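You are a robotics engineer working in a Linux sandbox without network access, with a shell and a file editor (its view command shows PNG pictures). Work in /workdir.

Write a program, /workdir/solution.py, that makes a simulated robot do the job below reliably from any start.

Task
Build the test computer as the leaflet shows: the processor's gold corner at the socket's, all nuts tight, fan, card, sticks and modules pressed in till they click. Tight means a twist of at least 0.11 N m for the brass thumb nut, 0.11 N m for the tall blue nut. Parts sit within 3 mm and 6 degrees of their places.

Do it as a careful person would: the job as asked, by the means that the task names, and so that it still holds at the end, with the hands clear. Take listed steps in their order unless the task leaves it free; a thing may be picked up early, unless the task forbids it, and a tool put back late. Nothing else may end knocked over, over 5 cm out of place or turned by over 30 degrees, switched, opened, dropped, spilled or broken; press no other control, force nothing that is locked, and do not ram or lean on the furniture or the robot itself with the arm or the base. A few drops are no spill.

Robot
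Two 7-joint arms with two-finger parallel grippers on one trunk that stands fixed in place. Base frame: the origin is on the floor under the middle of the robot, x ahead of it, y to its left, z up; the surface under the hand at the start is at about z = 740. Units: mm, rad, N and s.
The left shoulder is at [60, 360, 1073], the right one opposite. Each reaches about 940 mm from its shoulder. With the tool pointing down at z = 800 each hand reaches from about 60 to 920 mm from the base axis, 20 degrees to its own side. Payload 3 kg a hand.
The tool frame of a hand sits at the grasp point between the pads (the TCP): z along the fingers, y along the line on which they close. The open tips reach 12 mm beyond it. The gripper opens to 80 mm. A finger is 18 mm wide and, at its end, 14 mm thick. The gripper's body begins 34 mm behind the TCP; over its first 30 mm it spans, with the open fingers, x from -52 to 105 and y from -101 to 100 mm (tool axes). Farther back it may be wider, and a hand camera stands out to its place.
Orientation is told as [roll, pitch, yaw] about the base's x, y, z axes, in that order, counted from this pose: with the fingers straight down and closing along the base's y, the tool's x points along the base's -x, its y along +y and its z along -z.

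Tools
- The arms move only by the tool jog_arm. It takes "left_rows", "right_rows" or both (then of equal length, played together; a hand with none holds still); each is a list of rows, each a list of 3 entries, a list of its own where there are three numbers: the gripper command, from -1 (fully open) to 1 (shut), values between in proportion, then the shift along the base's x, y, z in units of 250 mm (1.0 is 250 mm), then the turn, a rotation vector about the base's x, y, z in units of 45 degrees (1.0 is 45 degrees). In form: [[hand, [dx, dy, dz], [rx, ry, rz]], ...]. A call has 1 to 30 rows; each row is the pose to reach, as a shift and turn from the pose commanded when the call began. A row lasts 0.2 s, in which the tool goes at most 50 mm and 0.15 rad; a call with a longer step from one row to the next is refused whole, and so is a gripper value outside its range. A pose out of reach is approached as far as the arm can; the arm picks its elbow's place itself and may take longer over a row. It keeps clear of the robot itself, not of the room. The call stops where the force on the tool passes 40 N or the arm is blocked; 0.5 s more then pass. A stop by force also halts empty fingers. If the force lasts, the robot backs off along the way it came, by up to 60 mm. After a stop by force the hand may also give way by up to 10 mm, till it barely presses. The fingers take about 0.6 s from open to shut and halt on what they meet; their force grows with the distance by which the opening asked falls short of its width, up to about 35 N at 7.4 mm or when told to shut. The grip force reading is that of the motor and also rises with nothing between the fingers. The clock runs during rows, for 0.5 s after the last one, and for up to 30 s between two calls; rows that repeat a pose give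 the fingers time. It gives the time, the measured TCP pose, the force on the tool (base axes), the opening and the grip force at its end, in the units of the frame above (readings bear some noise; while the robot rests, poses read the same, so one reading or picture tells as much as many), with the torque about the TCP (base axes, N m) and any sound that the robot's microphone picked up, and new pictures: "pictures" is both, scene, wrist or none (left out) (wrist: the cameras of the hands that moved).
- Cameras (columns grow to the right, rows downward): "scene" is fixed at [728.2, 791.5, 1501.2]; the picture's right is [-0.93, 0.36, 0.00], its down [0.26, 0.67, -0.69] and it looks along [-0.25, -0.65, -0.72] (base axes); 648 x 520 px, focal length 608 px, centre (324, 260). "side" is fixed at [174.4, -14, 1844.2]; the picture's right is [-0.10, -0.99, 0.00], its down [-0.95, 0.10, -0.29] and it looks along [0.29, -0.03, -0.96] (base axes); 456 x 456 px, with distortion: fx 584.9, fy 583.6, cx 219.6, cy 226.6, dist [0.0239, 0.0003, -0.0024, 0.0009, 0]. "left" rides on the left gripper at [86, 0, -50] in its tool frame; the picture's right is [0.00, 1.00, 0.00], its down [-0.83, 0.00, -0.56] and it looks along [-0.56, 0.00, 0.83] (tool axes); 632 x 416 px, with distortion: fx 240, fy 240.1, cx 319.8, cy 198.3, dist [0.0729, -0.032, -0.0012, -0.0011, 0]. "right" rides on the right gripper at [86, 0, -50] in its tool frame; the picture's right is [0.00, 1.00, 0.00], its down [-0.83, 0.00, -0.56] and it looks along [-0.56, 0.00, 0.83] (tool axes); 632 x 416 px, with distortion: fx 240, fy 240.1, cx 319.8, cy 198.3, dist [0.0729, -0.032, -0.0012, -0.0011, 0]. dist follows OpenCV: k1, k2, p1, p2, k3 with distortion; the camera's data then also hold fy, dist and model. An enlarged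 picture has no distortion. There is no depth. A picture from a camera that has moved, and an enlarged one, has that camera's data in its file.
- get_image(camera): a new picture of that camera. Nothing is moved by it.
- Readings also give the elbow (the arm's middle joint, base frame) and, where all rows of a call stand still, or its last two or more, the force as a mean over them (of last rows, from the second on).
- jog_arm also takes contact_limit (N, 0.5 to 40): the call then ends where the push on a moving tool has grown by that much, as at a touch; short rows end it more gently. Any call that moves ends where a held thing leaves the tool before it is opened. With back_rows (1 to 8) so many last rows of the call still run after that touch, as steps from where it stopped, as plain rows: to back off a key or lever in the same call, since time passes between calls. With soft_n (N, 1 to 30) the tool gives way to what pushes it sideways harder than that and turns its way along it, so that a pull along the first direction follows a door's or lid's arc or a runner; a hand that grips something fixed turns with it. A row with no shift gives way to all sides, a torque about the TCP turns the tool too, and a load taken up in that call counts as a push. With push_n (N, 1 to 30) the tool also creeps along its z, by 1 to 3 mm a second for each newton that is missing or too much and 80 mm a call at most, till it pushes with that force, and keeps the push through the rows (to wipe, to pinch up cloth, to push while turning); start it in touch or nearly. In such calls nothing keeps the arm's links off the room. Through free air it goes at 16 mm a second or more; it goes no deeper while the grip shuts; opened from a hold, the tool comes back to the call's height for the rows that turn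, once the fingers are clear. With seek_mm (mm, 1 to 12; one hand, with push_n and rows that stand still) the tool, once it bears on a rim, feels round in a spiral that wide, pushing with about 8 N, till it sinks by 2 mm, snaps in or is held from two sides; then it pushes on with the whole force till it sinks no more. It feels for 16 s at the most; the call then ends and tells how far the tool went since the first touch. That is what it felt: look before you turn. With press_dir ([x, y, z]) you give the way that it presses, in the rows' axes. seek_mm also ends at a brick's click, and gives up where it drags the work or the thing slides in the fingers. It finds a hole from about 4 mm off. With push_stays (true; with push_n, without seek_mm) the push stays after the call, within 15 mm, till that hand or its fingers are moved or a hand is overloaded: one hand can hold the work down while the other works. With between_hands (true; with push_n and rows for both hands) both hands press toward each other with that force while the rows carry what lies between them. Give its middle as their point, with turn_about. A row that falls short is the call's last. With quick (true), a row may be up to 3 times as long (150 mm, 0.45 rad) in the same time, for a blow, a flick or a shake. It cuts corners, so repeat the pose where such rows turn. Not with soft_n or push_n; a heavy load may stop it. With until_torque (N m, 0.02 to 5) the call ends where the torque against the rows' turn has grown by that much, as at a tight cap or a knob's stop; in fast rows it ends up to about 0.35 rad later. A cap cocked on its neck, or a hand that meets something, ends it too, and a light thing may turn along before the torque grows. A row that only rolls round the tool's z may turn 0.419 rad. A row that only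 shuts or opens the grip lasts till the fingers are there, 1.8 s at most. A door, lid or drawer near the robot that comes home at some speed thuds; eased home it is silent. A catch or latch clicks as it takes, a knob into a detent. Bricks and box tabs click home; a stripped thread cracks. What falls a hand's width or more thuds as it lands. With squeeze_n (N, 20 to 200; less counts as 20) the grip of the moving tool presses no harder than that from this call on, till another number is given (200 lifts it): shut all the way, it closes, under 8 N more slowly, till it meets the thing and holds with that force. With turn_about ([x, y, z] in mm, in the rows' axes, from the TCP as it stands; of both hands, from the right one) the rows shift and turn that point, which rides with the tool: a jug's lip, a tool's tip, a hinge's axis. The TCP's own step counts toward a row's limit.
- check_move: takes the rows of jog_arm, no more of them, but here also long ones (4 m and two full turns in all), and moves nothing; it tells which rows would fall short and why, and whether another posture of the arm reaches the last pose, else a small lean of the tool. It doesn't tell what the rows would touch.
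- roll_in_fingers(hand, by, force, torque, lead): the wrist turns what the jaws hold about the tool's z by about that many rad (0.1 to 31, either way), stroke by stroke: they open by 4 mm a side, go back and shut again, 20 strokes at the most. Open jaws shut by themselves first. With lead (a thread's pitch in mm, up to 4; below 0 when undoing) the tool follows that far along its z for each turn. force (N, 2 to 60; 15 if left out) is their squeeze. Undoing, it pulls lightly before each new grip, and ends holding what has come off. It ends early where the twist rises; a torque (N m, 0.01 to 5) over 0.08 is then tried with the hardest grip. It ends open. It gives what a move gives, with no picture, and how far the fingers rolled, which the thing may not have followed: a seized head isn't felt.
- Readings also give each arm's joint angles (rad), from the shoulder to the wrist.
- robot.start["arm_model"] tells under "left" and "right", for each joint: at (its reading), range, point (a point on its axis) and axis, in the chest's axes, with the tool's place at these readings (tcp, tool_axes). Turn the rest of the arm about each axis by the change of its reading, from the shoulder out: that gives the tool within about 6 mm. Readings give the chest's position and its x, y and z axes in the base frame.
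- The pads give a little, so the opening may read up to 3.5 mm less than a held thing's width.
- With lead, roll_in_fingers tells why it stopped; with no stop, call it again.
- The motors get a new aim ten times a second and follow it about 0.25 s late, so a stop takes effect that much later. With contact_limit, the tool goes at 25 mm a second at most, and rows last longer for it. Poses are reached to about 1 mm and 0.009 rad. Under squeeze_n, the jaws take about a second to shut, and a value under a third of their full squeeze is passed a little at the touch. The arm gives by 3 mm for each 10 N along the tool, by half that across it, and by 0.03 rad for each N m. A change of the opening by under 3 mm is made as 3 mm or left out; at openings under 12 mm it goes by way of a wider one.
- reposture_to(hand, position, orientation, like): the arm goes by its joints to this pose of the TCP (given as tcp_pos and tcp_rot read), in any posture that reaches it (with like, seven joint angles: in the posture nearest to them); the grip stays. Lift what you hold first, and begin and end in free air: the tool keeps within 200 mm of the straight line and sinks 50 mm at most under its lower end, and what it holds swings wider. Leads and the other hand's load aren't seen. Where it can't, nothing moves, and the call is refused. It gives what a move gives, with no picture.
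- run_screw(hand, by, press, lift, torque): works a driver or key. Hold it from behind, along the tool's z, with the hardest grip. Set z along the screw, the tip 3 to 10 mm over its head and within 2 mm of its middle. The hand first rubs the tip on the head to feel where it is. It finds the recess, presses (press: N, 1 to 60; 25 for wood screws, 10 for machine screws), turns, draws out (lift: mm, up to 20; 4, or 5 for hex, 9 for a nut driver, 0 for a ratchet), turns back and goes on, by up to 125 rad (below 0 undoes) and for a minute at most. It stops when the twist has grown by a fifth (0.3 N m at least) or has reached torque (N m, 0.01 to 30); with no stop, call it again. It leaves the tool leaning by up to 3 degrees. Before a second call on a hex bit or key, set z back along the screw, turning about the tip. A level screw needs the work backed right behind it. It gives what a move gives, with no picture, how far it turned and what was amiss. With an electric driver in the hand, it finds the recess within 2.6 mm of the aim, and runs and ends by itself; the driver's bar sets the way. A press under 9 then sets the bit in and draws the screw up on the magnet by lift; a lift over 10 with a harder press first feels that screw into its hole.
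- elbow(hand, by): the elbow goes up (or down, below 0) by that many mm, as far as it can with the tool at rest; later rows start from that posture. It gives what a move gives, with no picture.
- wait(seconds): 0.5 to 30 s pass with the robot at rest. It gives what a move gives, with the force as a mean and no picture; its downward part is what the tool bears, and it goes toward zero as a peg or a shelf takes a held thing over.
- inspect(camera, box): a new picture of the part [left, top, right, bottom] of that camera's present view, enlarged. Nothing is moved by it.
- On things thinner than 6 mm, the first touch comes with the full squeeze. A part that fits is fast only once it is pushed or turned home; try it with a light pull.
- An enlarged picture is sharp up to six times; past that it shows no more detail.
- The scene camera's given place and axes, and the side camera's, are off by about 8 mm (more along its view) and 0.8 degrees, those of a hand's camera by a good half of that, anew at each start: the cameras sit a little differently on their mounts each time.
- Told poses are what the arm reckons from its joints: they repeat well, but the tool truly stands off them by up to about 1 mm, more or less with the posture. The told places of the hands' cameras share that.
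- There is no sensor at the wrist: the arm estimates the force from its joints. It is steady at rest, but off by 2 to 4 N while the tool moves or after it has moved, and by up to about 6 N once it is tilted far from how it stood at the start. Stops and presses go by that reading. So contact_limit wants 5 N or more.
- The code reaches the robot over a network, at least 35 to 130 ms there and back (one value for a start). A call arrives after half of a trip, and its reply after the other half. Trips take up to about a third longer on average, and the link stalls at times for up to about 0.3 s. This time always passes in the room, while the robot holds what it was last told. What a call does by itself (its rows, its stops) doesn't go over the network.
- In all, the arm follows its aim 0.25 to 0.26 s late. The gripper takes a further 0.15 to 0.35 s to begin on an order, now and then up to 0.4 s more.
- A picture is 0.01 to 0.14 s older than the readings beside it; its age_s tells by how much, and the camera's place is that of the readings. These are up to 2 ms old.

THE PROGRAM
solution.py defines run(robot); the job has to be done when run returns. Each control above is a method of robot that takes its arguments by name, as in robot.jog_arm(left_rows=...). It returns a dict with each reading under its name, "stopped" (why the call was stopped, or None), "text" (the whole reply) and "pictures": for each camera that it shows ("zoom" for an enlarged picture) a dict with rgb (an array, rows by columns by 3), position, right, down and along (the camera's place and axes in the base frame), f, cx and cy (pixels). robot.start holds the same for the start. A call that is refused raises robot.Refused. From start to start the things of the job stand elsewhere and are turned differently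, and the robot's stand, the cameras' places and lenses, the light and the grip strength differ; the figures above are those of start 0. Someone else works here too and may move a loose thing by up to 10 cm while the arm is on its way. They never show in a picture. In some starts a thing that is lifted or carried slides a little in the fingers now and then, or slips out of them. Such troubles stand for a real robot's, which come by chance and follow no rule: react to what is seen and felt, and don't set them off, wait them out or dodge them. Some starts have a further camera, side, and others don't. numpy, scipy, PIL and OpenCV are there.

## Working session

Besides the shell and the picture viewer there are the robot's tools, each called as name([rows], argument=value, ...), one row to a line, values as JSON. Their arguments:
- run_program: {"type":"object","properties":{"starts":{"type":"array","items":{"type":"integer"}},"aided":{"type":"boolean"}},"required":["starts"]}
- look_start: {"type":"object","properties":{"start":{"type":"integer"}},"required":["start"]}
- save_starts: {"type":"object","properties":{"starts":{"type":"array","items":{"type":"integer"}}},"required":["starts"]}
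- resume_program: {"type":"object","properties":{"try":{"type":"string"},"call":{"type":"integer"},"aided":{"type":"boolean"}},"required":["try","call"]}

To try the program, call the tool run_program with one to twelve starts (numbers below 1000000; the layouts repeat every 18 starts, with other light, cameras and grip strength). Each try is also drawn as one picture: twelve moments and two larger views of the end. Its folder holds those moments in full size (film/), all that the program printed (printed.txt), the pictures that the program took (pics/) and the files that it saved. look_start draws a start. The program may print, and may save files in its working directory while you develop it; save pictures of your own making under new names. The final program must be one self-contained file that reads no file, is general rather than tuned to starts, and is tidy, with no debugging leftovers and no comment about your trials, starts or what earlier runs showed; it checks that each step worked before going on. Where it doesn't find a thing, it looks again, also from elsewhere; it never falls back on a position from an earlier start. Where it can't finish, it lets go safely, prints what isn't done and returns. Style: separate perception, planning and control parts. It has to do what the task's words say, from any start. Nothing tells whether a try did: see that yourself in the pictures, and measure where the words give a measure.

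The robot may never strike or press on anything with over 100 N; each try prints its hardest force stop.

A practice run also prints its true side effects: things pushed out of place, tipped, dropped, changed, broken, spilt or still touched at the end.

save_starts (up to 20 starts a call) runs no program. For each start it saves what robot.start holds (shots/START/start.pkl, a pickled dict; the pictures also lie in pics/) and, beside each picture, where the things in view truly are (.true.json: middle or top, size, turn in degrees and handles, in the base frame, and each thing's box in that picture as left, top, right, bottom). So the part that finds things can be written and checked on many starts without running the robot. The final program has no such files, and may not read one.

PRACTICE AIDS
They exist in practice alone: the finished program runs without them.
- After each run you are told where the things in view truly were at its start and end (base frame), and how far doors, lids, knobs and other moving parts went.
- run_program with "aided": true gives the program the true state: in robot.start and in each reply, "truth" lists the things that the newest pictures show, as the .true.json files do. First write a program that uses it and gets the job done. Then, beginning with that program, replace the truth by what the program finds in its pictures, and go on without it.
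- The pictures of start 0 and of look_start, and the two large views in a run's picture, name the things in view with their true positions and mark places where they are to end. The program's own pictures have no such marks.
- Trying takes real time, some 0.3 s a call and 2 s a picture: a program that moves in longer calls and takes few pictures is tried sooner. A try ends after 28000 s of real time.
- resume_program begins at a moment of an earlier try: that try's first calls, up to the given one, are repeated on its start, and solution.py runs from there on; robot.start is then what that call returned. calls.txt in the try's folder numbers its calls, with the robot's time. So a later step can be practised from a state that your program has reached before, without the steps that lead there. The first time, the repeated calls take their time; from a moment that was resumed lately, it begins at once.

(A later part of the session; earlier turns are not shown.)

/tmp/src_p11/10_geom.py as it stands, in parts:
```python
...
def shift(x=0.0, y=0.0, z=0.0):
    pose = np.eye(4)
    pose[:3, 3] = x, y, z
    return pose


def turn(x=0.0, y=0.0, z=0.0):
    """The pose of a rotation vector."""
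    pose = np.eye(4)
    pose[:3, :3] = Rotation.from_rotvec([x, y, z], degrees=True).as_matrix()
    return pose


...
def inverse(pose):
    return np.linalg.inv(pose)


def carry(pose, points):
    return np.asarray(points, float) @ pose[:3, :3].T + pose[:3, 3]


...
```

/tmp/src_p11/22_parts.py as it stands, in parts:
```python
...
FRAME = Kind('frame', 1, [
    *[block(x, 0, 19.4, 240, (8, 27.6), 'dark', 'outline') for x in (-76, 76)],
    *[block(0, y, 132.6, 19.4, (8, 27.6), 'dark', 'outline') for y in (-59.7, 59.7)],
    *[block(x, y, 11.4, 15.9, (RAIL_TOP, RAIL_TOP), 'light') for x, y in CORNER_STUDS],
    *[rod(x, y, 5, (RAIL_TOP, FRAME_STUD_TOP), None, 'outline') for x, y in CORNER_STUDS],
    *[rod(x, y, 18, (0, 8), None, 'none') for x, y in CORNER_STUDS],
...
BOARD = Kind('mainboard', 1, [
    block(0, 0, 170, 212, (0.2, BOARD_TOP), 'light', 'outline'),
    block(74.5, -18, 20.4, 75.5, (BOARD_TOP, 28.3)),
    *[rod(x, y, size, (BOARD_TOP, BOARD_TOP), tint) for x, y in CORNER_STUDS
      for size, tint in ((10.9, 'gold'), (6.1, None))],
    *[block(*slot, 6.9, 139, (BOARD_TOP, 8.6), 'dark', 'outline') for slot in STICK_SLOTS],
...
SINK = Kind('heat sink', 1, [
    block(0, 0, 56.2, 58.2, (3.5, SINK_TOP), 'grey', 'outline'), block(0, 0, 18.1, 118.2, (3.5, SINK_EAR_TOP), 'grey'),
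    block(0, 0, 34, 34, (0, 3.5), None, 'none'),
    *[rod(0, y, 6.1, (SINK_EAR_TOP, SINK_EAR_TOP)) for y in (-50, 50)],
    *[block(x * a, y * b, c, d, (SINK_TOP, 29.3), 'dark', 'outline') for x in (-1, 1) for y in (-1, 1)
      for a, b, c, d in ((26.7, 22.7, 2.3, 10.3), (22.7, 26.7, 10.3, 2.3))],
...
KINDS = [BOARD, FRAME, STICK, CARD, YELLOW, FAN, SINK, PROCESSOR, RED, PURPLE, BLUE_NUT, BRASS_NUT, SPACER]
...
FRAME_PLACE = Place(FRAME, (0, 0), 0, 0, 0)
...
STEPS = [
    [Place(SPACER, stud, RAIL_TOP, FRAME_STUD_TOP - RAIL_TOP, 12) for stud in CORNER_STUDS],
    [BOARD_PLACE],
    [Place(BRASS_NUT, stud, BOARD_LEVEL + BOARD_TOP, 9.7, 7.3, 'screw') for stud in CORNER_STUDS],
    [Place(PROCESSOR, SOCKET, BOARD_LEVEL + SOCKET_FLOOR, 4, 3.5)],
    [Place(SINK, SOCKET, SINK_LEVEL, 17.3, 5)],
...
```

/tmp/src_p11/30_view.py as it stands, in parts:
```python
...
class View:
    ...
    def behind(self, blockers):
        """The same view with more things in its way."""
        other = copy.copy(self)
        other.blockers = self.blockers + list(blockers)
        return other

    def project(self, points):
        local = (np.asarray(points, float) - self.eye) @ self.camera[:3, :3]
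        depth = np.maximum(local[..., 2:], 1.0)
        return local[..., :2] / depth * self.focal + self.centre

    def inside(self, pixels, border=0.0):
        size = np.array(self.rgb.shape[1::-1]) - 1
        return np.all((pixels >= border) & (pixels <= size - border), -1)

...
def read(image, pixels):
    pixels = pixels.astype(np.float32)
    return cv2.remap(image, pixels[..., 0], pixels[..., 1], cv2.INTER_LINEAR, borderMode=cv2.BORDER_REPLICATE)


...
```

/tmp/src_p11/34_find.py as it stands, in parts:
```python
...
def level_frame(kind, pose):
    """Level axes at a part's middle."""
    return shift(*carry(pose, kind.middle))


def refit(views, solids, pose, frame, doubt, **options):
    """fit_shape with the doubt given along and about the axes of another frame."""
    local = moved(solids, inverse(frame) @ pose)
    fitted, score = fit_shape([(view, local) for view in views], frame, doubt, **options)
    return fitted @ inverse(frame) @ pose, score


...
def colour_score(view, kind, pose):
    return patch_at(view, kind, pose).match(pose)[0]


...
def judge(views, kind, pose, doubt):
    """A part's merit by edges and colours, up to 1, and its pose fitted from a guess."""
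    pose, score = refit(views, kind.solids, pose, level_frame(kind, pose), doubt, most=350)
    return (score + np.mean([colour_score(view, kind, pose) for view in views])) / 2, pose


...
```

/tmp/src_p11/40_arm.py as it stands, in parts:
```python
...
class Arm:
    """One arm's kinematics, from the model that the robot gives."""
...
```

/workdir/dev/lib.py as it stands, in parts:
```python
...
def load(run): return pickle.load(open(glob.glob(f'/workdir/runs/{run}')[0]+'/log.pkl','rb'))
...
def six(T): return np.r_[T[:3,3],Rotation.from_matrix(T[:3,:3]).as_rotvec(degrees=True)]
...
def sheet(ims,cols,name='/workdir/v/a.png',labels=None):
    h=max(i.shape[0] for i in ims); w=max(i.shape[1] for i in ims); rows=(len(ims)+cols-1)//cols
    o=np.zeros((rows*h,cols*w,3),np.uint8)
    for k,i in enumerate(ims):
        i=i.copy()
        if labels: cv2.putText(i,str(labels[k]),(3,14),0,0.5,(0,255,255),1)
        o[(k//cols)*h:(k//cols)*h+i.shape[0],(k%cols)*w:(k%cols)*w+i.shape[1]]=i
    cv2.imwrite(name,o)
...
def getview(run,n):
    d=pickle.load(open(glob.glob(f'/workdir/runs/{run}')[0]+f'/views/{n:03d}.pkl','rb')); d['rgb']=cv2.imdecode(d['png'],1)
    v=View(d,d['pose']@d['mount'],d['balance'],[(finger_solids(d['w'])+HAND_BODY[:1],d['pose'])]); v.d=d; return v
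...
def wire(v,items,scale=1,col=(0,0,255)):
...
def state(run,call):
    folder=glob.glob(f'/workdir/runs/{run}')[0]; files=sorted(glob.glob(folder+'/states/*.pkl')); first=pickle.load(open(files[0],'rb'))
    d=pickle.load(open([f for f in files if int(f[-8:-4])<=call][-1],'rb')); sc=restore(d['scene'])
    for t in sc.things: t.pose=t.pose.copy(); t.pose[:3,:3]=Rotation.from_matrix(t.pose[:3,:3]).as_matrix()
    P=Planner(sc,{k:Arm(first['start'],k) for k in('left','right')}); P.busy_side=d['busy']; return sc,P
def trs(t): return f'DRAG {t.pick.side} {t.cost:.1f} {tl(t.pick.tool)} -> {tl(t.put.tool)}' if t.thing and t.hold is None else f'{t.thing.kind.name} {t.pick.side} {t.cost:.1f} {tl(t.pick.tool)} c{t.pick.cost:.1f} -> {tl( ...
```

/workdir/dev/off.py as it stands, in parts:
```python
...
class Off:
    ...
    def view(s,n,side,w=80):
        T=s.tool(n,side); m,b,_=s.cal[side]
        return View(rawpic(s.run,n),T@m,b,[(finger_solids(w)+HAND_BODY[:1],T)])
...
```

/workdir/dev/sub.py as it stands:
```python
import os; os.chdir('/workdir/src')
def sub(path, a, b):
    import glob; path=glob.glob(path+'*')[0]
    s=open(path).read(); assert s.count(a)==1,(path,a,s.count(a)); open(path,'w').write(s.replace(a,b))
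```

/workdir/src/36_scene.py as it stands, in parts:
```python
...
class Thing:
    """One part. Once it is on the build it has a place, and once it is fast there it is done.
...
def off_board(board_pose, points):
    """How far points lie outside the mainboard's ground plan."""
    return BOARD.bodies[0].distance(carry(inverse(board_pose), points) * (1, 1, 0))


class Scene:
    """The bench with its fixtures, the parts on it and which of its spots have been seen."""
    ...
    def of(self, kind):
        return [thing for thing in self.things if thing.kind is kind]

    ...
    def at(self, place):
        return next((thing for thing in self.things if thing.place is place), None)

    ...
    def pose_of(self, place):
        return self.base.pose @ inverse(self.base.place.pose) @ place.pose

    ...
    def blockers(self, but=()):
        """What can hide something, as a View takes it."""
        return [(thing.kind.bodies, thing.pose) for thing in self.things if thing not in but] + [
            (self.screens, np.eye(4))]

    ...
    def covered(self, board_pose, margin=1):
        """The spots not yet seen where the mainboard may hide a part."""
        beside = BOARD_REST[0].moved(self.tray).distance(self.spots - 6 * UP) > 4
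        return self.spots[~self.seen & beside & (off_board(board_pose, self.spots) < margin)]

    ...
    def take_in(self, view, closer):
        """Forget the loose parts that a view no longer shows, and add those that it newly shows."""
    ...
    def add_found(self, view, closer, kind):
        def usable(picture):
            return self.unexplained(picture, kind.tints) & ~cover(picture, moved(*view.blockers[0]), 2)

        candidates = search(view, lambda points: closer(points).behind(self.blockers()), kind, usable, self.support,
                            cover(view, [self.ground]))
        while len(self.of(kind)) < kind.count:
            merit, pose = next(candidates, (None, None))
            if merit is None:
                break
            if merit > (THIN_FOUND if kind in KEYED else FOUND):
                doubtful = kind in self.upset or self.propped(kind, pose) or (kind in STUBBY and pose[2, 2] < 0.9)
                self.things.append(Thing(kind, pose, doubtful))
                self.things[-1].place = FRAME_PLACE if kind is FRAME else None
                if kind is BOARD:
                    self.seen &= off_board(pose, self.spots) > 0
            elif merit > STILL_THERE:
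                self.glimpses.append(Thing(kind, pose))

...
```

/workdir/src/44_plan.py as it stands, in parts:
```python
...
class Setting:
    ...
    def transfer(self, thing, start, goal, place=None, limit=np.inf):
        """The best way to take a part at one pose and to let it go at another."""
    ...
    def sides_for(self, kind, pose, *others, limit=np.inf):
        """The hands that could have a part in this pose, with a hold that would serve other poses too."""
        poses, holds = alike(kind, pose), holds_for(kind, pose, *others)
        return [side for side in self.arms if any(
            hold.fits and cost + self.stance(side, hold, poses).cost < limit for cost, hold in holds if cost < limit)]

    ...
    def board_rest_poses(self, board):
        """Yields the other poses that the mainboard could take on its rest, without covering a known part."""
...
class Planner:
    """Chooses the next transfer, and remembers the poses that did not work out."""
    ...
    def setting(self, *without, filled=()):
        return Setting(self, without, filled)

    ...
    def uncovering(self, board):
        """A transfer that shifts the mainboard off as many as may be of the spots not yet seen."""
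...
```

```bash
cd /workdir; grep -E "==|TROUBLE|INJECT|LOOKED|resolve|TRANSFER|mainboard|END" runs/055_start285/log.txt | cut -c1-170 | head -60; echo; grep -E "==|TROUBLE|INJECT|LOOKED|resolve|askew|END" runs/055_start288/log.txt | cut -c1-130 | head -150
```

```text
[62] id v38 mainboard 0.52 [537. 300.8 753.6] yaw -11 tilt 5
[67] id v41 mainboard 0.56 [537.1 300.7 753.9] yaw -11 tilt 6
[71] == spacer 4 sim 64 real 87 cpu 15
[71] TRANSFER spacer left 2.9 (705,131,753 y-60 p0) -> (751,76,791 y-0 p0) PLACE [ 0. 0. 12.7]
[89] INJECT lose spacer
[89] TROUBLE injected loss of the spacer
[90] == spacer 4 sim 95 real 122 cpu 20
[99] resolve spacer True ASKEW [751.2 75.9 775.1] tilt 1 true []
[99] LOOKED INTO spacer True 2
[99] == spacer 4 sim 107 real 135 cpu 22
[102] == spacer 3 sim 114 real 139 cpu 22
[102] TRANSFER spacer left 10.9 (750,159,756 y-45 p-20) -> (749,-114,794 y-45 p-20) PLACE [-2.3 0. 16.3]
[151] TROUBLE the spacer does not go in
[152] == spacer 3 sim 186 real 240 cpu 30
[162] resolve spacer False flat [ 750.4 -115.3 747. ] tilt 0 true []
[162] LOOKED INTO spacer False 2
[183] resolve spacer False ASKEW [ 619.2 -390.3 756.4] tilt 41 true []
[183] == spacer 3 sim 234 real 284 cpu 37
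[193] resolve spacer True flat [750.6 158.3 747. ] tilt 0 true []
[193] == spacer 3 sim 255 real 301 cpu 39
[193] TRANSFER spacer left 12.9 (749,159,755 y-16 p-20) -> (749,-115,793 y0 p-20) PLACE [-1.8 0. 15. ]
[211] INJECT forget spacer
[211] TROUBLE injected forgetting of the spacer
[212] == spacer 3 sim 292 real 341 cpu 46
[242] resolve spacer True ASKEW [ 750.7 -116.1 774.9] tilt 0 true []
[242] == spacer 3 sim 331 real 376 cpu 51
[242] TRANSFER spacer right 9.0 (751,-116,781 y30 p0) -> (751,-115,791 y2 p0) PLACE [ 0. 0. 12.7]
[262] == spacer 2 sim 368 real 416 cpu 59
[290] resolve spacer False ASKEW [ 617.7 -390.1 756.5] tilt 48 true []
[290] TROUBLE no spacer is to be seen
[291] == spacer 2 sim 414 real 456 cpu 64
[322] resolve spacer False ASKEW [ 617.8 -390.1 756.2] tilt 50 true []
[322] TROUBLE no spacer is to be seen
[323] == spacer 2 sim 459 real 495 cpu 68
[352] resolve spacer False ASKEW [ 618.2 -390.1 756.2] tilt 127 true []
[352] TROUBLE no spacer is to be seen
[353] == spacer 2 sim 505 real 536 cpu 74
[382] resolve spacer False ASKEW [ 617.3 -390.1 757.5] tilt 49 true []
[382] TROUBLE no spacer is to be seen
[383] == spacer 2 sim 556 real 579 cpu 80
[412] resolve spacer False ASKEW [ 617.5 -390.4 756.6] tilt 49 true []
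[412] TROUBLE no spacer is to be seen
[413] == spacer 2 sim 602 real 616 cpu 85
[444] resolve spacer False flat [ 616. -391.1 752. ] tilt 0 true []
[444] TROUBLE no spacer is to be seen
[445] == spacer 2 sim 643 real 651 cpu 89
[476] resolve spacer False ASKEW [ 617.3 -390.3 757.5] tilt 49 true []
[476] TROUBLE no spacer is to be seen
[477] == spacer 2 sim 690 real 689 cpu 95
[506] resolve spacer False flat [ 616.3 -391.4 752. ] tilt 0 true []
[506] TROUBLE no spacer is to be seen
[507] == spacer 2 sim 737 real 725 cpu 98
[534] resolve spacer False ASKEW [ 618. -390.2 756.9] tilt 52 true []
[536] END sim 783 real 762 cpu 104

[69] == spacer 4 sim 66 real 83 cpu 12
[87] INJECT lose spacer
[87] TROUBLE injected loss of the spacer
[88] == spacer 4 sim 104 real 136 cpu 23
[98] askew v49 spacer 0.71 [700.2 -66.3 767.9 0.4 0.1 107.5]
[98] resolve spacer True ASKEW [700.2 -66.3 774.9] tilt 0 true []
[98] LOOKED INTO spacer True 3
[98] == spacer 4 sim 123 real 153 cpu 26
[101] == spacer 3 sim 130 real 157 cpu 26
[121] INJECT forget spacer
[121] TROUBLE injected forgetting of the spacer
[122] == spacer 3 sim 168 real 204 cpu 32
[168] TROUBLE the spacer does not go in
[169] == spacer 3 sim 241 real 335 cpu 36
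[178] askew v71 spacer 0.83 [698.3 126.8 768.4 0.6 -0.4 165.9]
[178] resolve spacer True ASKEW [698.4 126.8 775.4] tilt 0 true []
[178] LOOKED INTO spacer True 3
[178] == spacer 3 sim 252 real 347 cpu 38
[181] == spacer 2 sim 259 real 351 cpu 39
[190] askew v75 spacer 0.84 [ 483.4 197.9 740.3 -0.7 -0.4 -107.2]
[190] resolve spacer True flat [483.5 197.8 747. ] tilt 0 true []
[190] == spacer 2 sim 272 real 364 cpu 41
[210] == spacer 1 sim 306 real 402 cpu 47
[228] == spacer 1 sim 334 real 431 cpu 48
[233] == spacer 1 sim 342 real 438 cpu 48
[242] askew v91 spacer 0.87 [ 559.2 403.4 740.3 -0.2 0.4 -132.5]
[242] resolve spacer True flat [559.3 403.4 747. ] tilt 0 true []
[242] == spacer 1 sim 355 real 450 cpu 51
[262] == mainboard 1 sim 392 real 490 cpu 57
[284] == brass nut 4 sim 435 real 589 cpu 64
[303] INJECT lose brass nut
[303] TROUBLE injected loss of the brass nut
[304] == brass nut 4 sim 472 real 634 cpu 71
[315] askew v110 brass nut 0.55 [698.6 -56.3 801.5 107. 25.6 -10.8]
[315] resolve brass nut True ASKEW [698.9 -64.2 796.3] tilt 1 true []
[315] LOOKED INTO brass nut True 4
[315] == brass nut 4 sim 492 real 651 cpu 74
[355] == brass nut 3 sim 632 real 912 cpu 77
[374] INJECT forget brass nut
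[374] TROUBLE injected forgetting of the brass nut
[375] == brass nut 3 sim 665 real 946 cpu 82
[400] TROUBLE the left hand did not arrive: out of reach
[401] == brass nut 3 sim 700 real 985 cpu 86
[426] TROUBLE the left hand did not arrive: out of reach
[427] == brass nut 3 sim 738 real 1030 cpu 90
[453] TROUBLE the left hand did not arrive: out of reach
[454] == brass nut 3 sim 787 real 1090 cpu 94
[479] TROUBLE the left hand did not arrive: out of reach
[480] == brass nut 3 sim 834 real 1142 cpu 100
[515] TROUBLE the left hand did not arrive: out of reach
[516] == brass nut 3 sim 908 real 1273 cpu 105
[551] TROUBLE the left hand did not arrive: out of reach
[552] == brass nut 3 sim 984 real 1409 cpu 113
[601] TROUBLE the brass nut does not go in
[602] == brass nut 3 sim 1100 real 1669 cpu 120
[612] askew v185 brass nut 0.54 [698.4 119.4 797.5 -67.9 -30.7 -29.1]
[612] resolve brass nut True ASKEW [697.3 126.5 795.7] tilt 1 true []
[612] LOOKED INTO brass nut True 4
[612] == brass nut 3 sim 1118 real 1685 cpu 123
[668] == brass nut 2 sim 1349 real 2087 cpu 126
[680] askew v194 brass nut 0.7 [ 458. 104.9 740.6 -0.6 -0.6 -101.2]
[680] resolve brass nut True flat [458.2 104.9 747.4] tilt 0 true []
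[680] == brass nut 2 sim 1374 real 2107 cpu 129
[704] == brass nut 2 sim 1407 real 2151 cpu 132
[747] == brass nut 1 sim 1552 real 2408 cpu 136
[769] == brass nut 1 sim 1585 real 2447 cpu 140
[819] == processor 1 sim 1698 real 2707 cpu 144
[838] INJECT lose processor
[838] TROUBLE injected loss of the processor
[839] == processor 1 sim 1731 real 2738 cpu 145
[852] askew v229 processor 0.63 [625.5 11. 788.5 0. -0.8 -0. ]
[852] resolve processor True ASKEW [625.5 11. 790.8] tilt 1 true []
[852] LOOKED INTO processor True 1
[852] == processor 1 sim 1753 real 2764 cpu 155
[855] == heat sink 1 sim 1767 real 2773 cpu 155
[873] INJECT lose heat sink
[873] TROUBLE injected loss of the heat sink
[874] == heat sink 1 sim 1795 real 2809 cpu 157
[885] askew v238 heat sink 0.14 [663. -5.7 834.6 113.4 -60.5 -88.1]
[885] resolve heat sink False ASKEW [625.7 9.7 808. ] tilt 0 true []
[885] LOOKED INTO heat sink False 0
[910] askew v247 heat sink 0.11 [715.3 -65.3 755.2 -29.2 23.5 -14.2]
[910] askew v247 heat sink 0.17 [740.2 -99.1 720.9 29. 70.4 34.5]
[910] resolve heat sink False flat [695.3 -37.6 754.6] tilt 0 true []
[923] askew v250 heat sink 0.34 [733.2 53.2 766.1 -8.4 75.5 -12.8]
[923] askew v250 heat sink 0.43 [ 747.6 91.7 720.8 -98.1 16.2 -136.7]
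[923] resolve heat sink True ASKEW [761.5 91.1 725.4] tilt 72 true []
[923] == heat sink 1 sim 1917 real 2960 cpu 226
[923] TROUBLE no heat sink can be brought to its place
[923] == heat sink 1 sim 1917 real 2961 cpu 227
[949] askew v259 heat sink 0.05 [ 742.8 83.4 774.2 34. -112.9 24. ]
[949] askew v259 heat sink 0.09 [758.4 105.1 744. 108.1 -35.1 -99.1]
[949] resolve heat sink False flat [742.3 103.2 754.6] tilt 180 true []
[961] askew v262 heat sink 0.04 [719.1 45.3 766.2 63.2 117.5 26.5]
[961] askew v262 heat sink 0.38 [741.2 68. 728.8 21.6 78.6 21.2]
[961] resolve heat sink True ASKEW [755.7 67.3 731.1] tilt 81 true []
[961] == heat sink 1 sim 2032 real 3091 cpu 280
[961] TROUBLE no heat sink can be brought to its place
[961] == heat sink 1 sim 2032 real 3093 cpu 281
[987] askew v271 heat sink 0.07 [717.9 85.6 812.8 73.4 63.4 -22.3]
[987] askew v271 heat sink 0.08 [754.5 99. 748.5 164.2 -5.6 -62.2]
[987] resolve heat sink False flat [750.2 99.8 754.6] tilt 180 true []
[999] askew v274 heat sink 0.07 [ 739.8 88. 771.2 -24.6 -166.3 35.7]
[999] askew v274 heat sink 0.11 [746.8 98.5 758.8 167.3 -12.6 -9.8]
[999] resolve heat sink False flat [746. 96. 754.6] tilt 180 true []
[1011] askew v277 heat sink 0.02 [746.3 46. 747.6 -82.9 -62.5 58.8]
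[1011] askew v277 heat sink 0.23 [ 738.7 68.4 742.1 -105.8 25.9 -118.2]
[1011] resolve heat sink False ASKEW [753.3 68.2 743.7] tilt 84 true []
[1011] == heat sink 1 sim 2193 real 3275 cpu 360
[1038] askew v285 heat sink 0.04 [ 656.4 -128.1 793.8 -90.1 -88.8 -122. ]
[1038] askew v285 heat sink 0.11 [ 744.4 -120.6 750.1 -175.9 2.1 -23.8]
[1038] resolve heat sink False flat [ 742.8 -122.8 754.6] tilt 180 true []
[1049] askew v288 heat sink 0.45 [744.4 182.5 739.8 -1.8 77.5 -3.8]
[1049] askew v288 heat sink 0.28 [741.4 197.3 745.4 93.7 37.3 105.5]
[1049] resolve heat sink True ASKEW [758.7 182.3 742.9] tilt 78 true []
[1049] == heat sink 1 sim 2308 real 3408 cpu 417
[1049] TROUBLE no heat sink can be brought to its place
[1049] == heat sink 1 sim 2308 real 3409 cpu 418
[1074] askew v297 heat sink 0.32 [742.4 204.3 740.3 -35.6 77.7 -42. ]
[1074] askew v297 heat sink 0.33 [741.3 198.4 748.8 -35.2 77.8 -41.5]
[1074] resolve heat sink False ASKEW [755.8 198.1 750.5] tilt 83 true []
[1086] askew v300 heat sink 0.07 [727.9 85.1 764.1 -27.5 56.9 -45.5]
[1086] askew v300 heat sink 0.08 [ 744. 97.2 763.8 -162.7 -10. -9.3]
[1086] resolve heat sink False flat [745.3 100.9 754.6] tilt 180 true []
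[1096] askew v303 heat sink 0.04 [607.1 227.2 746.6 -92.7 -53.8 -34.7]
[1096] askew v303 heat sink 0.03 [672.8 253.2 748.9 -79.5 7.8 146.7]
[1096] resolve heat sink False flat [604.5 244. 758.6] tilt 180 true []
[1096] == heat sink 1 sim 2463 real 3589 cpu 499
[1122] askew v311 heat sink 0.02 [655.3 316.9 791.2 -84.3 -94. -49.4]
[1122] askew v311 heat sink 0.04 [599.2 356.4 710. -3.3 -64.1 101. ]
[1122] resolve heat sink False flat [637. 317.5 758.6] tilt 0 true []
[1133] askew v314 heat sink 0.39 [741.8 185.4 741.6 118.4 -1.2 134.5]
[1133] askew v314 heat sink 0.4 [747. 178.6 740.8 102.9 6.4 140.9]
[1133] resolve heat sink True ASKEW [760.9 178.7 745.2] tilt 72 true []
[1133] == heat sink 1 sim 2572 real 3721 cpu 560
[1133] TROUBLE no heat sink can be brought to its place
[1133] == heat sink 1 sim 2572 real 3722 cpu 561
[1158] askew v323 heat sink 0.32 [742.1 204.2 742.6 -41.8 75.6 -48.9]
[1158] askew v323 heat sink 0.4 [740.9 180.4 748.7 115.4 5.8 130.1]
[1158] resolve heat sink True ASKEW [755.4 180.1 750.4] tilt 83 true []
[1158] == heat sink 1 sim 2638 real 3799 cpu 594
[1158] TROUBLE no heat sink can be brought to its place
[1158] == heat sink 1 sim 2638 real 3800 cpu 595
[1183] askew v332 heat sink 0.3 [741.9 204.3 745.9 -36. 77.2 -42.7]
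[1183] askew v332 heat sink 0.33 [747.3 176.8 727.1 14.6 74.8 17. ]
[1183] resolve heat sink False ASKEW [761.5 176.6 730.7] tilt 76 true []
[1195] askew v335 heat sink 0.05 [ 751.2 76.4 749.4 7.1 -108.8 -8.8]
[1195] askew v335 heat sink 0.15 [743.4 100.9 765.2 162.6 -8.3 26.5]
[1195] resolve heat sink False flat [748.7 96.4 754.6] tilt 180 true []
[1205] askew v338 heat sink 0.04 [660.5 235. 723.9 20.9 41.7 -84.7]
```

```bash
cd /workdir; sed -n 60,140p dev/lib.py | cut -c1-250 | grep -n "def " ; cat > dev/t45.py <<'E'
exec(open('/workdir/dev/off.py').read())
PL=[FRAME_PLACE]+[p for ps in STEPS for p in ps]
def restore(run,call):
    d=pickle.load(open(f'/workdir/runs/{run}/states/{call:04d}.pkl','rb'))['scene']
    sc=Scene(d['tray'],d['leaflet']); sc.seen=np.unpackbits(d['seen'])[:len(sc.seen)]>0
    for n,pose,pl,done in d['things']:
        t=Thing(next(k for k in KINDS if k.name==n),pose); t.place=None if pl is None else PL[pl]; t.done=done; sc.things.append(t)
    return sc
start=pickle.load(open('/workdir/shots/285/start.pkl','rb'))
for call in (71,183,262,507):
    sc=restore('055_start285',call); b=sc.of(BOARD); print(call,[six(t.pose) for t in b],[len(sc.covered(t.pose)) for t in b],sc.seen.mean())
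    P=Planner(sc,{k:Arm(start,k) for k in('left','right')})
    if b:
        t=time.time(); print(trs(P.uncovering(b[0])),time.time()-t)
S=P.setting(b[0]); ps=list(S.board_rest_poses(b[0])); print(len(ps)); print(S.sides_for(BOARD,b[0].pose))
for p in ps[:40]: print(six(p),round(S.transfer(b[0],b[0].pose,p).cost,1),len(sc.covered(p)))
for t in sc.things: print(t.kind.name,t.middle)
E
timeout 500 python3 dev/t45.py
```

```text
12:def ba_mount(t,r):
15:def getview(run,n):
18:def allviews(run,tag=None):
21:def show(v,scale=1,gamma=0.7): return overlay(v,[],scale,gamma)
22:def tri(pairs):
27:def ortho(v,pose,xs,ys,z,S,gamma=0.6,grid=10):
38:def old005(i):
42:def kind_of(n): return next(k for k in KINDS+[TRAY] if k.name.startswith(n))
44:def restore(d):
51:def ids(run):
57:def reid(run,n):
63:def idsheet(items,cols=3,scale=0.66):
68:def wire(v,items,scale=1,col=(0,0,255)):
79:def tl(T): return f'({T[0,3]:.0f},{T[1,3]:.0f},{T[2,3]:.0f} y{heading(T[:3,1])-90:.0f} p{np.degrees(np.arcsin(np.clip(T[2,0],-1,1))):.0f})'
80:def state(run,call):
71 [array([537.1 , 300.75, 753.94,  -4.  ,  -3.93, -11.19])] [0] 0.8203799654576857
mainboard left 1.8 (542,333,767 y-11 p4) c0.7 -> (645,332,772 y-0 p8) c0.2 ASIDE [ 0.  32.  15.5] 4.2480127811431885
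183 [array([537.1 , 300.75, 753.94,  -4.  ,  -3.93, -11.19])] [0] 0.8367875647668394
mainboard left 1.8 (542,333,767 y-11 p4) c0.7 -> (645,332,772 y-0 p8) c0.2 ASIDE [ 0.  32.  15.5] 3.474823474884033
262 [array([537.1 , 300.75, 753.94,  -4.  ,  -3.93, -11.19])] [0] 0.8441278065630398
mainboard left 1.8 (542,333,767 y-11 p4) c0.7 -> (645,332,772 y-0 p8) c0.2 ASIDE [ 0.  32.  15.5] 4.245466232299805
507 [array([537.1 , 300.75, 753.94,  -4.  ,  -3.93, -11.19])] [0] 0.8812607944732297
mainboard left 1.8 (542,333,767 y-11 p4) c0.7 -> (645,332,772 y-0 p8) c0.2 ASIDE [ 0.  32.  15.5] 4.33942985534668
32
['left']
[645.26 260.28 756.     0.     0.    -0.07] 1.9 0
[645.26 260.28 756.     0.     0.    89.93] 2.8 0
[645.26 260.28 756.     0.     0.   179.93] 3.6 0
[645.26 260.28 756.    -0.    -0.   -90.07] 2.0 0
[645.31 300.28 756.     0.     0.    -0.07] 1.8 0
[645.31 300.28 756.     0.     0.    89.93] 2.7 0
[645.31 300.28 756.     0.     0.   179.93] 3.7 0
[645.31 300.28 756.    -0.    -0.   -90.07] 2.0 0
[663.26 260.25 756.     0.     0.    -0.07] 1.9 0
[663.26 260.25 756.     0.     0.    89.93] 2.8 0
[663.26 260.25 756.     0.     0.   179.93] 3.4 0
[663.26 260.25 756.    -0.    -0.   -90.07] 2.0 0
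[663.31 300.25 756.     0.     0.    -0.07] 1.8 0
[663.31 300.25 756.     0.     0.    89.93] 2.7 0
[663.31 300.25 756.     0.     0.   179.93] 3.6 0
[663.31 300.25 756.    -0.    -0.   -90.07] 2.0 0
[681.26 260.23 756.     0.     0.    -0.07] 1.9 0
[681.26 260.23 756.     0.     0.    89.93] 2.8 0
[681.26 260.23 756.     0.     0.   179.93] 3.3 0
[681.26 260.23 756.    -0.    -0.   -90.07] 2.0 0
[681.31 300.23 756.     0.     0.    -0.07] 1.8 0
[681.31 300.23 756.     0.     0.    89.93] 2.7 0
[681.31 300.23 756.     0.     0.   179.93] 3.4 0
[681.31 300.23 756.    -0.    -0.   -90.07] 2.0 0
[699.26 260.21 756.     0.     0.    -0.07] 1.9 0
[699.26 260.21 756.     0.     0.   179.93] 3.2 0
[699.31 300.21 756.     0.     0.    -0.07] 1.8 0
[699.31 300.21 756.     0.     0.    89.93] 2.7 0
[699.31 300.21 756.     0.     0.   179.93] 3.3 0
[699.31 300.21 756.    -0.    -0.   -90.07] 2.0 0
[717.31 300.18 756.     0.     0.    89.93] 2.7 0
[717.31 300.18 756.    -0.    -0.   -90.07] 1.9 0
memory stick [ 766.58 -335.52  762.  ]
memory stick [ 724.56 -335.26  762.  ]
yellow module [ 672.9 -435.   746.5]
fan [ 604.29 -310.25  752.45]
heat sink [ 509.84 -348.68  754.65]
processor [ 622.89 -209.76  756.3 ]
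red module [ 616.49 -390.04  765.6 ]
purple module [ 671.98 -290.33  767.75]
blue nut [498.21 -75.03 748.74]
blue nut [555.58  29.91 755.5 ]
frame [674.8  -20.58 766.75]
network card [ 726.55 -203.4   776.1 ]
brass nut [631.12 136.58 747.4 ]
mainboard [536.13 301.95 769.67]
spacer [750.8   75.76 775.  ]
spacer [ 751.14 -116.69  775.  ]
brass nut [557.91 -39.58 747.4 ]
brass nut [491.93  57.81 747.4 ]
brass nut [509.74   1.71 747.4 ]/workdir/src/44_plan.py:574: RuntimeWarning: Mean of empty slice.
  return self.removal(board, self.scene.covered(board.pose).mean(0))
numpy/_core/_methods.py:136: RuntimeWarning: invalid value encountered in divide
  ret = um.true_divide(
```

```bash
cd /workdir; sed -n 70,145p dev/lib.py | cut -c1-330; cat > /tmp/e3.py <<'E'
exec(open('/workdir/dev/sub.py').read())
sub('36','off_board(pose, self.spots) > 0','off_board(pose, self.spots) > 1')
E
python3 /tmp/e3.py; cat > dev/t41.py <<'E'
exec(open('/workdir/dev/off.py').read())
o=Off('053_start285'); tray,lf=pickle.load(open('/tmp/s285.pkl','rb')); sc=Scene(tray,lf)
KINDS[:]=[BOARD]
B=shift(537.01,300.63,754.02)@turn(-3.97,-3.86,-11.21)
for n,s,c in ((35,'right',36),(56,'right',57),(70,'left',71),(76,'left',77),(82,'left',77),(173,'left',77),(176,'left',77),(179,'left',77),(217,'left',77)):
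    sc.take_in(o.view(n,s),lambda p:o.view(c,s)); print(n,len(sc.of(BOARD)),len(sc.covered(B)))
P=Planner(sc,{k:Arm(o.start,k) for k in('left','right')}); sc.things.append(Thing(FRAME,shift(674.8,-20.6,740))); sc.things[-1].place=FRAME_PLACE
tr=P.uncovering(sc.of(BOARD)[0]); print(trs(tr),len(sc.covered(tr.put.part)))
E
python3 dev/t41.py
```

```text
    return par
def ba_mount(t,r):
    T=NOM@turn(*r); T[:3,3]+=t; return T
BA={4:((4.68,4.73,-4.21),(0.44,-0.68,0.06)),22:((-8.24,-1.07,1.8),(0.24,-0.48,0.27)),9:((-1.23,4.23,0.98),(-0.58,-0.48,0.42))}
def getview(run,n):
    d=pickle.load(open(glob.glob(f'/workdir/runs/{run}')[0]+f'/views/{n:03d}.pkl','rb')); d['rgb']=cv2.imdecode(d['png'],1)
    v=View(d,d['pose']@d['mount'],d['balance'],[(finger_solids(d['w'])+HAND_BODY[:1],d['pose'])]); v.d=d; return v
def allviews(run,tag=None):
    n=len(glob.glob(glob.glob(f'/workdir/runs/{run}')[0]+'/views/*.pkl')); V=[getview(run,i+1) for i in range(n)]
    return [v for v in V if tag is None or v.d['tag']==tag]
def show(v,scale=1,gamma=0.7): return overlay(v,[],scale,gamma)
def tri(pairs):
    A=np.zeros((3,3));b=np.zeros(3)
    for v,uv in pairs:
        r=unit(ray(v,uv)); M=np.eye(3)-np.outer(r,r); A+=M; b+=M@v.eye
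    return np.linalg.solve(A,b)
def ortho(v,pose,xs,ys,z,S,gamma=0.6,grid=10):
    X,Y=np.meshgrid(np.arange(xs[1],xs[0],-1/S),np.arange(ys[1],ys[0],-1/S),indexing='ij')
    im=read(v.rgb,v.project(carry(pose,np.stack([X,Y,np.full_like(X,z)],-1))))
    im=(255*(np.clip(im,0,255)/255)**gamma).astype('u1')[...,::-1].copy()
    if grid:
        for x in range(int(np.ceil(xs[0]/grid))*grid,int(xs[1])+1,grid):
            r=int(round((xs[1]-x)*S)); cv2.line(im,(0,r),(8,r),(0,0,255)); cv2.putText(im,str(x),(9,r+4),0,0.35,(0,0,255))
            for y in range(int(np.ceil(ys[0]/grid))*grid,int(ys[1])+1,grid): cv2.circle(im,(int(round((ys[1]-y)*S)),r),1,(0,0,255),-1)
        for y in range(int(np.ceil(ys[0]/grid))*grid,int(ys[1])+1,grid):
            c=int(round((ys[1]-y)*S)); cv2.putText(im,str(y),(c-10,12),0,0.35,(0,0,255))
    return im
def old005(i):
    p=load('005_start0')[i]; m=MOUNT0[p['cam']]; v=View(p,tcp(p)@m,(.98,.98,1.045),[(finger_solids(80)+HAND_BODY[:1],tcp(p))]); return v
MOUNT0={'left':getview('010*',7).d['mount'],'right':getview('010*',24).d['mount']}
import re
def kind_of(n): return next(k for k in KINDS+[TRAY] if k.name.startswith(n))
_PL=[FRAME_PLACE]+[p for ps in STEPS for p in ps]
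def restore(d):
    sc=Scene(d['tray'],d.get('leaflet',d['tray']@BEHIND_FRAME)); sc.seen=np.unpackbits(d['seen'])[:len(sc.seen)]>0
    for n,pose,pl,done in d['things']:
        t=Thing(kind_of(n),pose); t.place=None if pl is None else _PL[pl]; t.done=done; sc.things.append(t)
    for t,f in zip(sc.things,d.get('flags',[])): t.doubtful,t.askew=f
    sc.upset={k for k in KINDS if k.name in d.get('upset',[])}
    return sc
def ids(run):
    out=[]
    for l in open(glob.glob(f'/workdir/runs/{run}')[0]+'/log.txt'):
        m=re.match(r'\[\d+\] id v(\d+) (.*?) ([\d.-]+) \[(.*)\] yaw (\S+) tilt (\d+)',l)
        if m: out.append((int(m[1]),kind_of(m[2]),float(m[3]),np.array(m[4].split(),float)))
    return out
def reid(run,n):
    _,kind,m0,pos=next(e for e in ids(run) if e[0]==n); v=getview(run,n)
    if not v.d['state']: return v,kind,*identify(v,kind,v.project(pos),unblocked(v),lambda *a:TABLE)
    sc=restore(v.d['state']); vb=v.behind(sc.blockers())
    px=(np.array(v.rgb.shape[1::-1])-1)/2 if kind.radius<100 and v.inside(v.project(pos),60) and length(v.project(pos)-[316,208])<90 else v.project(pos+(0,0,8))
    m,pose=identify(vb,kind,px,sc.unexplained(vb,kind.tints)&unblocked(v),sc.support); return vb,kind,m,pose
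def idsheet(items,cols=3,scale=0.66):
    ims=[];lab=[]
    for run,n in items:
        v,k,m,pose=reid(run,n); ims.append(cv2.resize(overlay(v,[(k.solids,pose)]),None,fx=scale,fy=scale,interpolation=cv2.INTER_AREA) if scale<1 else overlay(v,[(k.solids,pose)],scale)); lab.append(f'{run[-2:]} v{n} {k.name[:6]} {m:.2f} c{colour_score(v,k,pose):.2f}')
    sheet(ims,cols,labels=lab)
def wire(v,items,scale=1,col=(0,0,255)):
    im=show(v,scale)
    for solids,pose in items:
        eye=carry(inverse(pose),v.eye)
        for s in solids:
            if s.show=='none': continue
            a,b,_=s.edges_from(eye)
            for p,q in zip(a,b):
                P=carry(pose,np.linspace(p,q,20)); P=P[(P-v.eye)@v.camera[:3,2]>5]
                if len(P)>1: cv2.polylines(im,[np.clip(((v.project(P)+.5)*scale-.5)*16,-1e6,1e6).astype(np.int32)],False,col,1,cv2.LINE_AA,4)
    return im
def tl(T): return f'({T[0,3]:.0f},{T[1,3]:.0f},{T[2,3]:.0f} y{heading(T[:3,1])-90:.0f} p{np.degrees(np.arcsin(np.clip(T[2,0],-1,1))):.0f})'
def state(run,call):
    folder=glob.glob(f'/workdir/runs/{run}')[0]; files=sorted(glob.glob(folder+'/states/*.pkl')); first=pickle.load(open(files[0],'rb'))
    d=pickle.load(open([f for f in files if int(f[-8:-4])<=call][-1],'rb')); sc=restore(d['scene'])
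    for t in sc.things: t.pose=t.pose.copy(); t.pose[:3,:3]=Rotation.from_matrix(t.pose[:3,:3]).as_matrix()
    P=Planner(sc,{k:Arm(first['start'],k) for k in('left','right')}); P.busy_side=d['busy']; return sc,P
def trs(t): return f'DRAG {t.pick.side} {t.cost:.1f} {tl(t.pick.tool)} -> {tl(t.put.tool)}' if t.thing and t.hold is None else f'{t.thing.kind.name} {t.pick.side} {t.cost:.1f} {tl(t.pick.tool)} c{t.pick.cost:.1f} -> {tl(t.put.tool)} c{t.put.cost:.1f} {"PLACE" if t.place else "ASIDE"}{" ROUGH"*t.hold.pinch.rough}{" HANDOVER"*bool
35 0 156
56 0 100
70 0 0
76 1 154
82 1 154
173 1 154
176 1 154
179 1 154
217 1 154
mainboard left 1.9 (542,333,767 y-11 p4) c0.7 -> (699,251,772 y-0 p8) c0.3 ASIDE [ 0.  32.  15.5] 0
```

```bash
cd /workdir; cat > dev/t46.py <<'E'
exec(open('/workdir/dev/lib.py').read())
R='055_start288'; sc,P=state(R,874); place=STEPS[4][0]
V=[getview(R,n).behind(sc.blockers()) for n in (236,237,238)]
seat=sc.pose_of(place)
m,p=judge(V,SINK,seat,(3,)*6); print(m,six(inverse(seat)@p),[colour_score(v,SINK,p) for v in V])
for sol in (SINK.solids,SINK.against_board):
    q,s=refit(V,sol,seat,level_frame(SINK,seat),(3,)*6,most=350); print(s,six(inverse(seat)@q))
ims=[wire(v,[(SINK.solids,p)],0.8) for v in V]
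for n,pose in ((250,[747.6,91.7,720.8,-98.1,16.2,-136.7]),(288,[744.4,182.5,739.8,-1.8,77.5,-3.8]),(262,[741.2,68.,728.8,21.6,78.6,21.2])):
    ims.append(wire(getview(R,n-1),[(SINK.solids,shift(*pose[:3])@turn(*pose[3:]))],0.8))
sheet(ims,3)
E
python3 dev/t46.py; grep -E "seated" runs/055_start288/log.txt | cut -c1-100 | tail -30;  sed -n '/^\[375\] ==/,/^\[401\] ==/p' runs/055_start288/log.txt | cut -c1-220 | tail -24
```

```text
0.22984410127173396 [ 1.04 -0.69  0.42 -0.3  -0.94  0.26] [0.1287612606521416, 0.09997688704357684, 0.10797594608497918]
0.3474501712832354 [ 1.04 -0.69  0.42 -0.3  -0.94  0.26]
0.673551821935154 [ 1.09 -0.66  0.49 -0.25 -1.02  0.26]
[101] seated v50 spacer 0.84 [-0.4 -0. -1.7 0.2 -0.2 0. ]
[181] seated v72 spacer 0.73 [-0.7 -0.2 -2.2 0.4 0.4 -0. ]
[210] seated v81 spacer 0.77 [-0.6 0.8 0.4 0.2 1.8 -0. ]
[262] seated v97 spacer 0.78 [-0.1 -0. 1.5 0. -0.3 -0. ]
[284] seated v102 mainboard 0.72 [-2.3 -0.8 0.2 0.1 0.9 0.1]
[320] seated v113 brass nut 0.44 [-0.2 0.8 5. -0.5 -1.1 -0. ]
[355] seated v116 brass nut 0.54 [ 0.2 0.8 -0.2 -0.5 -0.6 -0. ]
[619] seated v188 brass nut 0.55 [-0.8 0.9 5.4 0.5 -0.3 0. ]
[668] seated v191 brass nut 0.58 [-0.8 0.6 1.5 -0.7 -0.7 -0. ]
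[701] seated v200 brass nut 0.55 [ 2.1 1.7 3.7 -1.1 -0.7 0. ]
[704] seated v203 brass nut 0.55 [ 1.2 0.7 4. -1.5 -0.5 -0. ]
[709] seated v206 brass nut 0.57 [ 0.1 0.7 5.6 -0.8 -0.7 0. ]
[747] seated v209 brass nut 0.52 [-0.3 0.7 1.4 -0.2 0.2 -0. ]
[769] seated v215 brass nut 0.52 [-0.3 0.8 4.6 -0.6 0.1 -0. ]
[774] seated v218 brass nut 0.54 [ 0.5 1. 4.5 -1.2 0.5 -0. ]
[819] seated v221 brass nut 0.58 [ 0.8 0.9 -0. -0.9 0.2 -0. ]
[855] seated v230 processor 0.7 [ 0.2 0.6 1.4 0.1 -0.1 -0.1]
[376] l  9r g42  > 500.4 8.4 823.4 | 0.0 0.0 -14.8 | F 1 1 0 T -0.12 0.11 0.07 w 42.1 E 240 1321 stops so far: 1, the hardest at 40 N
[378] again v122 brass nut True 0.75 d [0.6 0.6 0. ] [0. 0. 0.]
[379] l  3r g26  > 500.2 9.7 783.6 | 0.0 0.1 -14.9 | F 1 -1 0 T 0.05 0.02 0.28 w 26.1 E 228 1300 stops so far: 1, the hardest at 40 N
[380] l  8r g26 contact=10 > 500.1 9.1 758.2 | 0.0 0.0 -14.9 | F 2 2 0 T -0.08 0.18 0.04 w 26.1 E 219 1285 stops so far: 1, the hardest at 40 N
[381] l  3r g0  > 500.1 9.1 758.1 | 0.0 0.0 -14.9 | F 3 1 0 T -0.07 0.18 0.09 w 17.9 E 219 1285 stops so far: 1, the hardest at 40 N
[383] sight v123 brass nut 0.79 [ 1.4 -0. -1.1 -0.3 -0.2 0. ]
[384] l  4r g0  > 500.6 9.6 773.8 | 0.0 0.0 -14.9 | F -0 1 -1 T -0.13 -0.12 0.01 w 17.9 E 225 1295 stops so far: 1, the hardest at 40 N
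[385] l  11r g0  > 698.5 125.4 842.9 | -0.2 0.8 -14.2 | F 1 2 1 T -0.09 0.03 0.05 w 17.9 E 278 1264 stops so far: 1, the hardest at 40 N
[387] sight v124 brass nut 0.81 [-0.1 -0. 0.1 0. 0.1 0.1]
[389] build v126 True 0.63 [623.93 28.48 782.38 0.06 0.86 0.9 ] d [ 0.53 -0.11]
[390] l  3r g0  > 698.6 125.1 821.1 | -0.1 0.7 -14.2 | F -3 2 8 T -0.05 -0.05 0.16 w 17.6 E 275 1253 stops so far: 1, the hardest at 40 N
[391] l  11r g0  > 499.6 9.7 783.1 | -0.1 -0.1 -15.1 | F 2 2 2 T -0.25 0.03 0.04 w 17.6 E 228 1300 stops so far: 1, the hardest at 40 N
[392] l  1r g0  > 501.0 9.5 786.7 | -0.1 0.0 -15.0 | F 2 2 0 T -0.16 0.17 -0.07 w 17.6 E 229 1302 stops so far: 1, the hardest at 40 N
[394] sight v127 brass nut 0.82 [ 0.4 -0. -0.8 0. -0.6 -0. ]
[395] l  2r g0  > 500.0 9.8 767.4 | -0.1 -0.1 -15.1 | F 1 1 1 T 0.04 0.13 0.16 w 17.6 E 223 1291 stops so far: 1, the hardest at 40 N
[396] l  5r g0 contact=6 > 500.3 9.2 757.3 | -0.1 -0.1 -15.0 | F 0 3 5 T -0.18 0.08 0.15 w 17.6 E 220 1285 stops so far: 1, the hardest at 40 N
[396] height brass nut -0.8 xy [ 0.1 -0.3]
[396] height brass nut -0.8 xy [ 0.1 -0.3]
[397] l  3r g26  > 500.4 9.2 755.2 | -0.1 -0.1 -15.0 | F 1 2 1 T -0.20 0.14 0.22 w 26.5 E 219 1283 stops so far: 1, the hardest at 40 N
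[398] l  6r g26  > 500.4 9.5 820.3 | -0.1 -0.1 -15.0 | F 3 2 -1 T -0.20 0.32 0.06 w 26.5 E 241 1320 stops so far: 1, the hardest at 40 N
[400] again v128 brass nut True 0.74 d [-0.6 -0.1 0. ] [0. 0. 0.]
[400] TROUBLE the left hand did not arrive: out of reach
[401] l  5r g26 contact=15 > 500.3 9.8 865.9 | -0.1 -0.1 -15.0 | F 1 -1 -2 T 0.05 0.04 -0.05 w 26.5 E 255 1340 stops so far: 1, the hardest at 40 N
[401] == brass nut 3 sim 700 real 985 cpu 86
```

View /workdir/v/a.png

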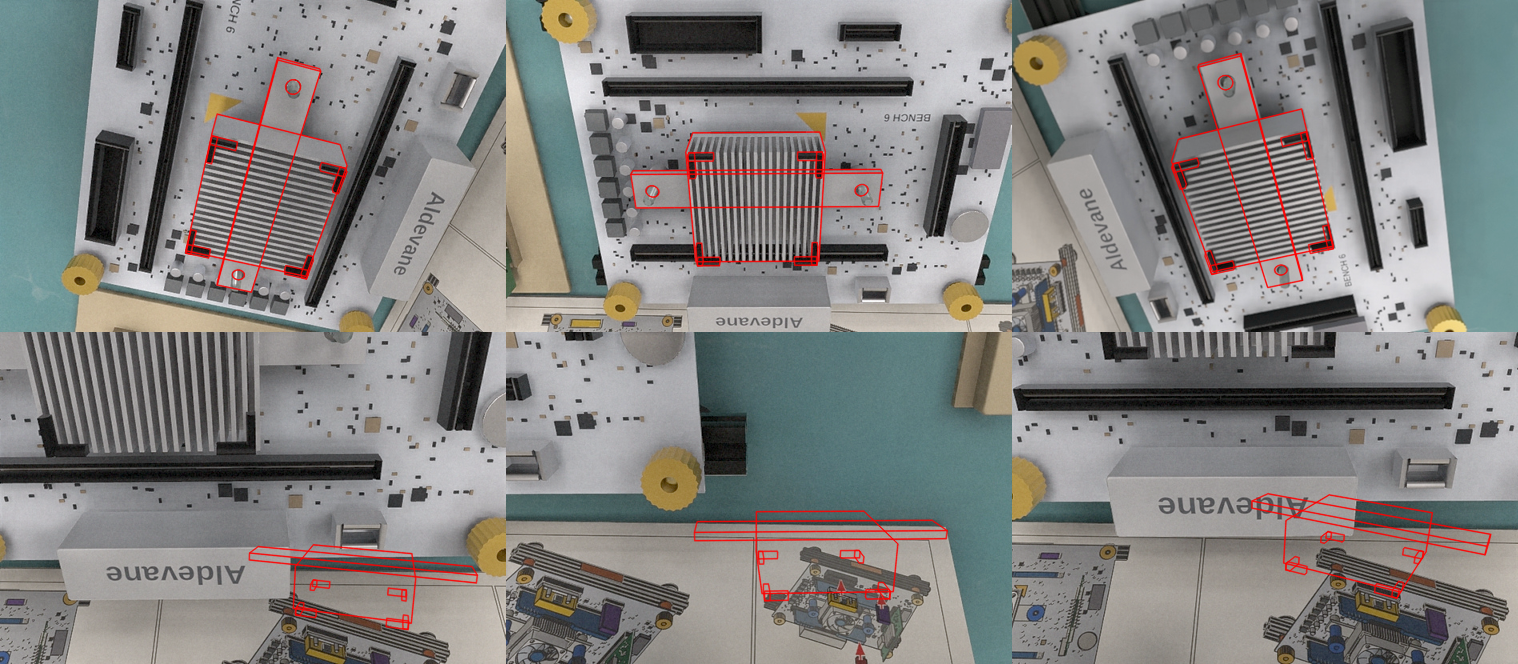

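```bash
cd /workdir; cat > dev/t47.py <<'E'
exec(open('/workdir/dev/lib.py').read())
R='055_start288'
for call,ns in ((874,(236,237,238)),(839,(227,228,229)),(304,(108,109,110))):
  sc,P=state(R,call)
  V=[getview(R,n).behind(sc.blockers()) for n in ns]; print(ns,[v.d['tag'] for v in V])
  for ps in STEPS[2:]:
    for place in ps:
        k=place.kind; seat=sc.pose_of(place)
        if sc.at(place) or np.mean([v.inside(v.project(carry(seat,k.skin))).mean() for v in V])<0.6: continue
        g=shift(z=place.entry/2)@seat
        q,s=refit(V,k.against_board,g,level_frame(k,g),(5,5,5,8,8,8),most=350)
        print('  ',k.name,round(s,2),round(judge(V,k,g,(5,5,5,8,8,8))[0],2),six(inverse(seat)@q))
E
python3 dev/t47.py
```

```text
(236, 237, 238) ['examine', 'examine', 'examine']
   heat sink 0.67 0.23 [ 1.09 -0.66  0.49 -0.25 -1.02  0.25]
   blue nut 0.05 0.03 [ 0.2  -2.04  8.43 -2.24  2.63  1.08]
   blue nut 0.05 0.02 [ 2.63 -0.7   6.26 -2.32 -3.82  2.2 ]
   fan 0.6 0.15 [-2.92  2.64 -3.42  7.08 -1.44  0.35]
   memory stick 0.03 0.02 [ 0.55 -0.35  3.44 -0.68  2.33 -0.25]
   memory stick 0.04 0.02 [-0.58  1.21  0.56 -1.42  5.37 -0.44]
   red module 0.03 0.01 [-0.35 -0.84  2.8   0.2  -3.83 -1.21]
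   purple module 0.02 0.01 [-0.22  1.71  2.07  0.25  2.83 -0.05]
   yellow module 0.18 0.07 [ 0.56 -0.67  1.35 -0.76  2.94 -0.04]
(227, 228, 229) ['examine', 'examine', 'examine']
   processor 0.62 0.63 [ 1.54  0.2   0.5   0.03 -1.92 -0.2 ]
   heat sink 0.2 0.11 [ 6.47  2.3  10.48 -1.73 -3.11 -1.71]
   blue nut 0.04 0.02 [-1.02 -2.52  3.3   4.36 -0.18  0.97]
   blue nut 0.05 0.02 [0.91 1.56 4.84 2.3  1.96 0.63]
   fan 0.23 0.17 [ 1.44 -4.27  4.54  4.66  5.51  0.1 ]
   memory stick 0.03 0.01 [ 0.37 -0.34  2.42  3.03  6.82 -0.58]
(108, 109, 110) ['examine', 'examine', 'examine']
   brass nut 0.5 0.68 [-0.86  0.11  6.12 -1.38 -0.82 -0.64]
```

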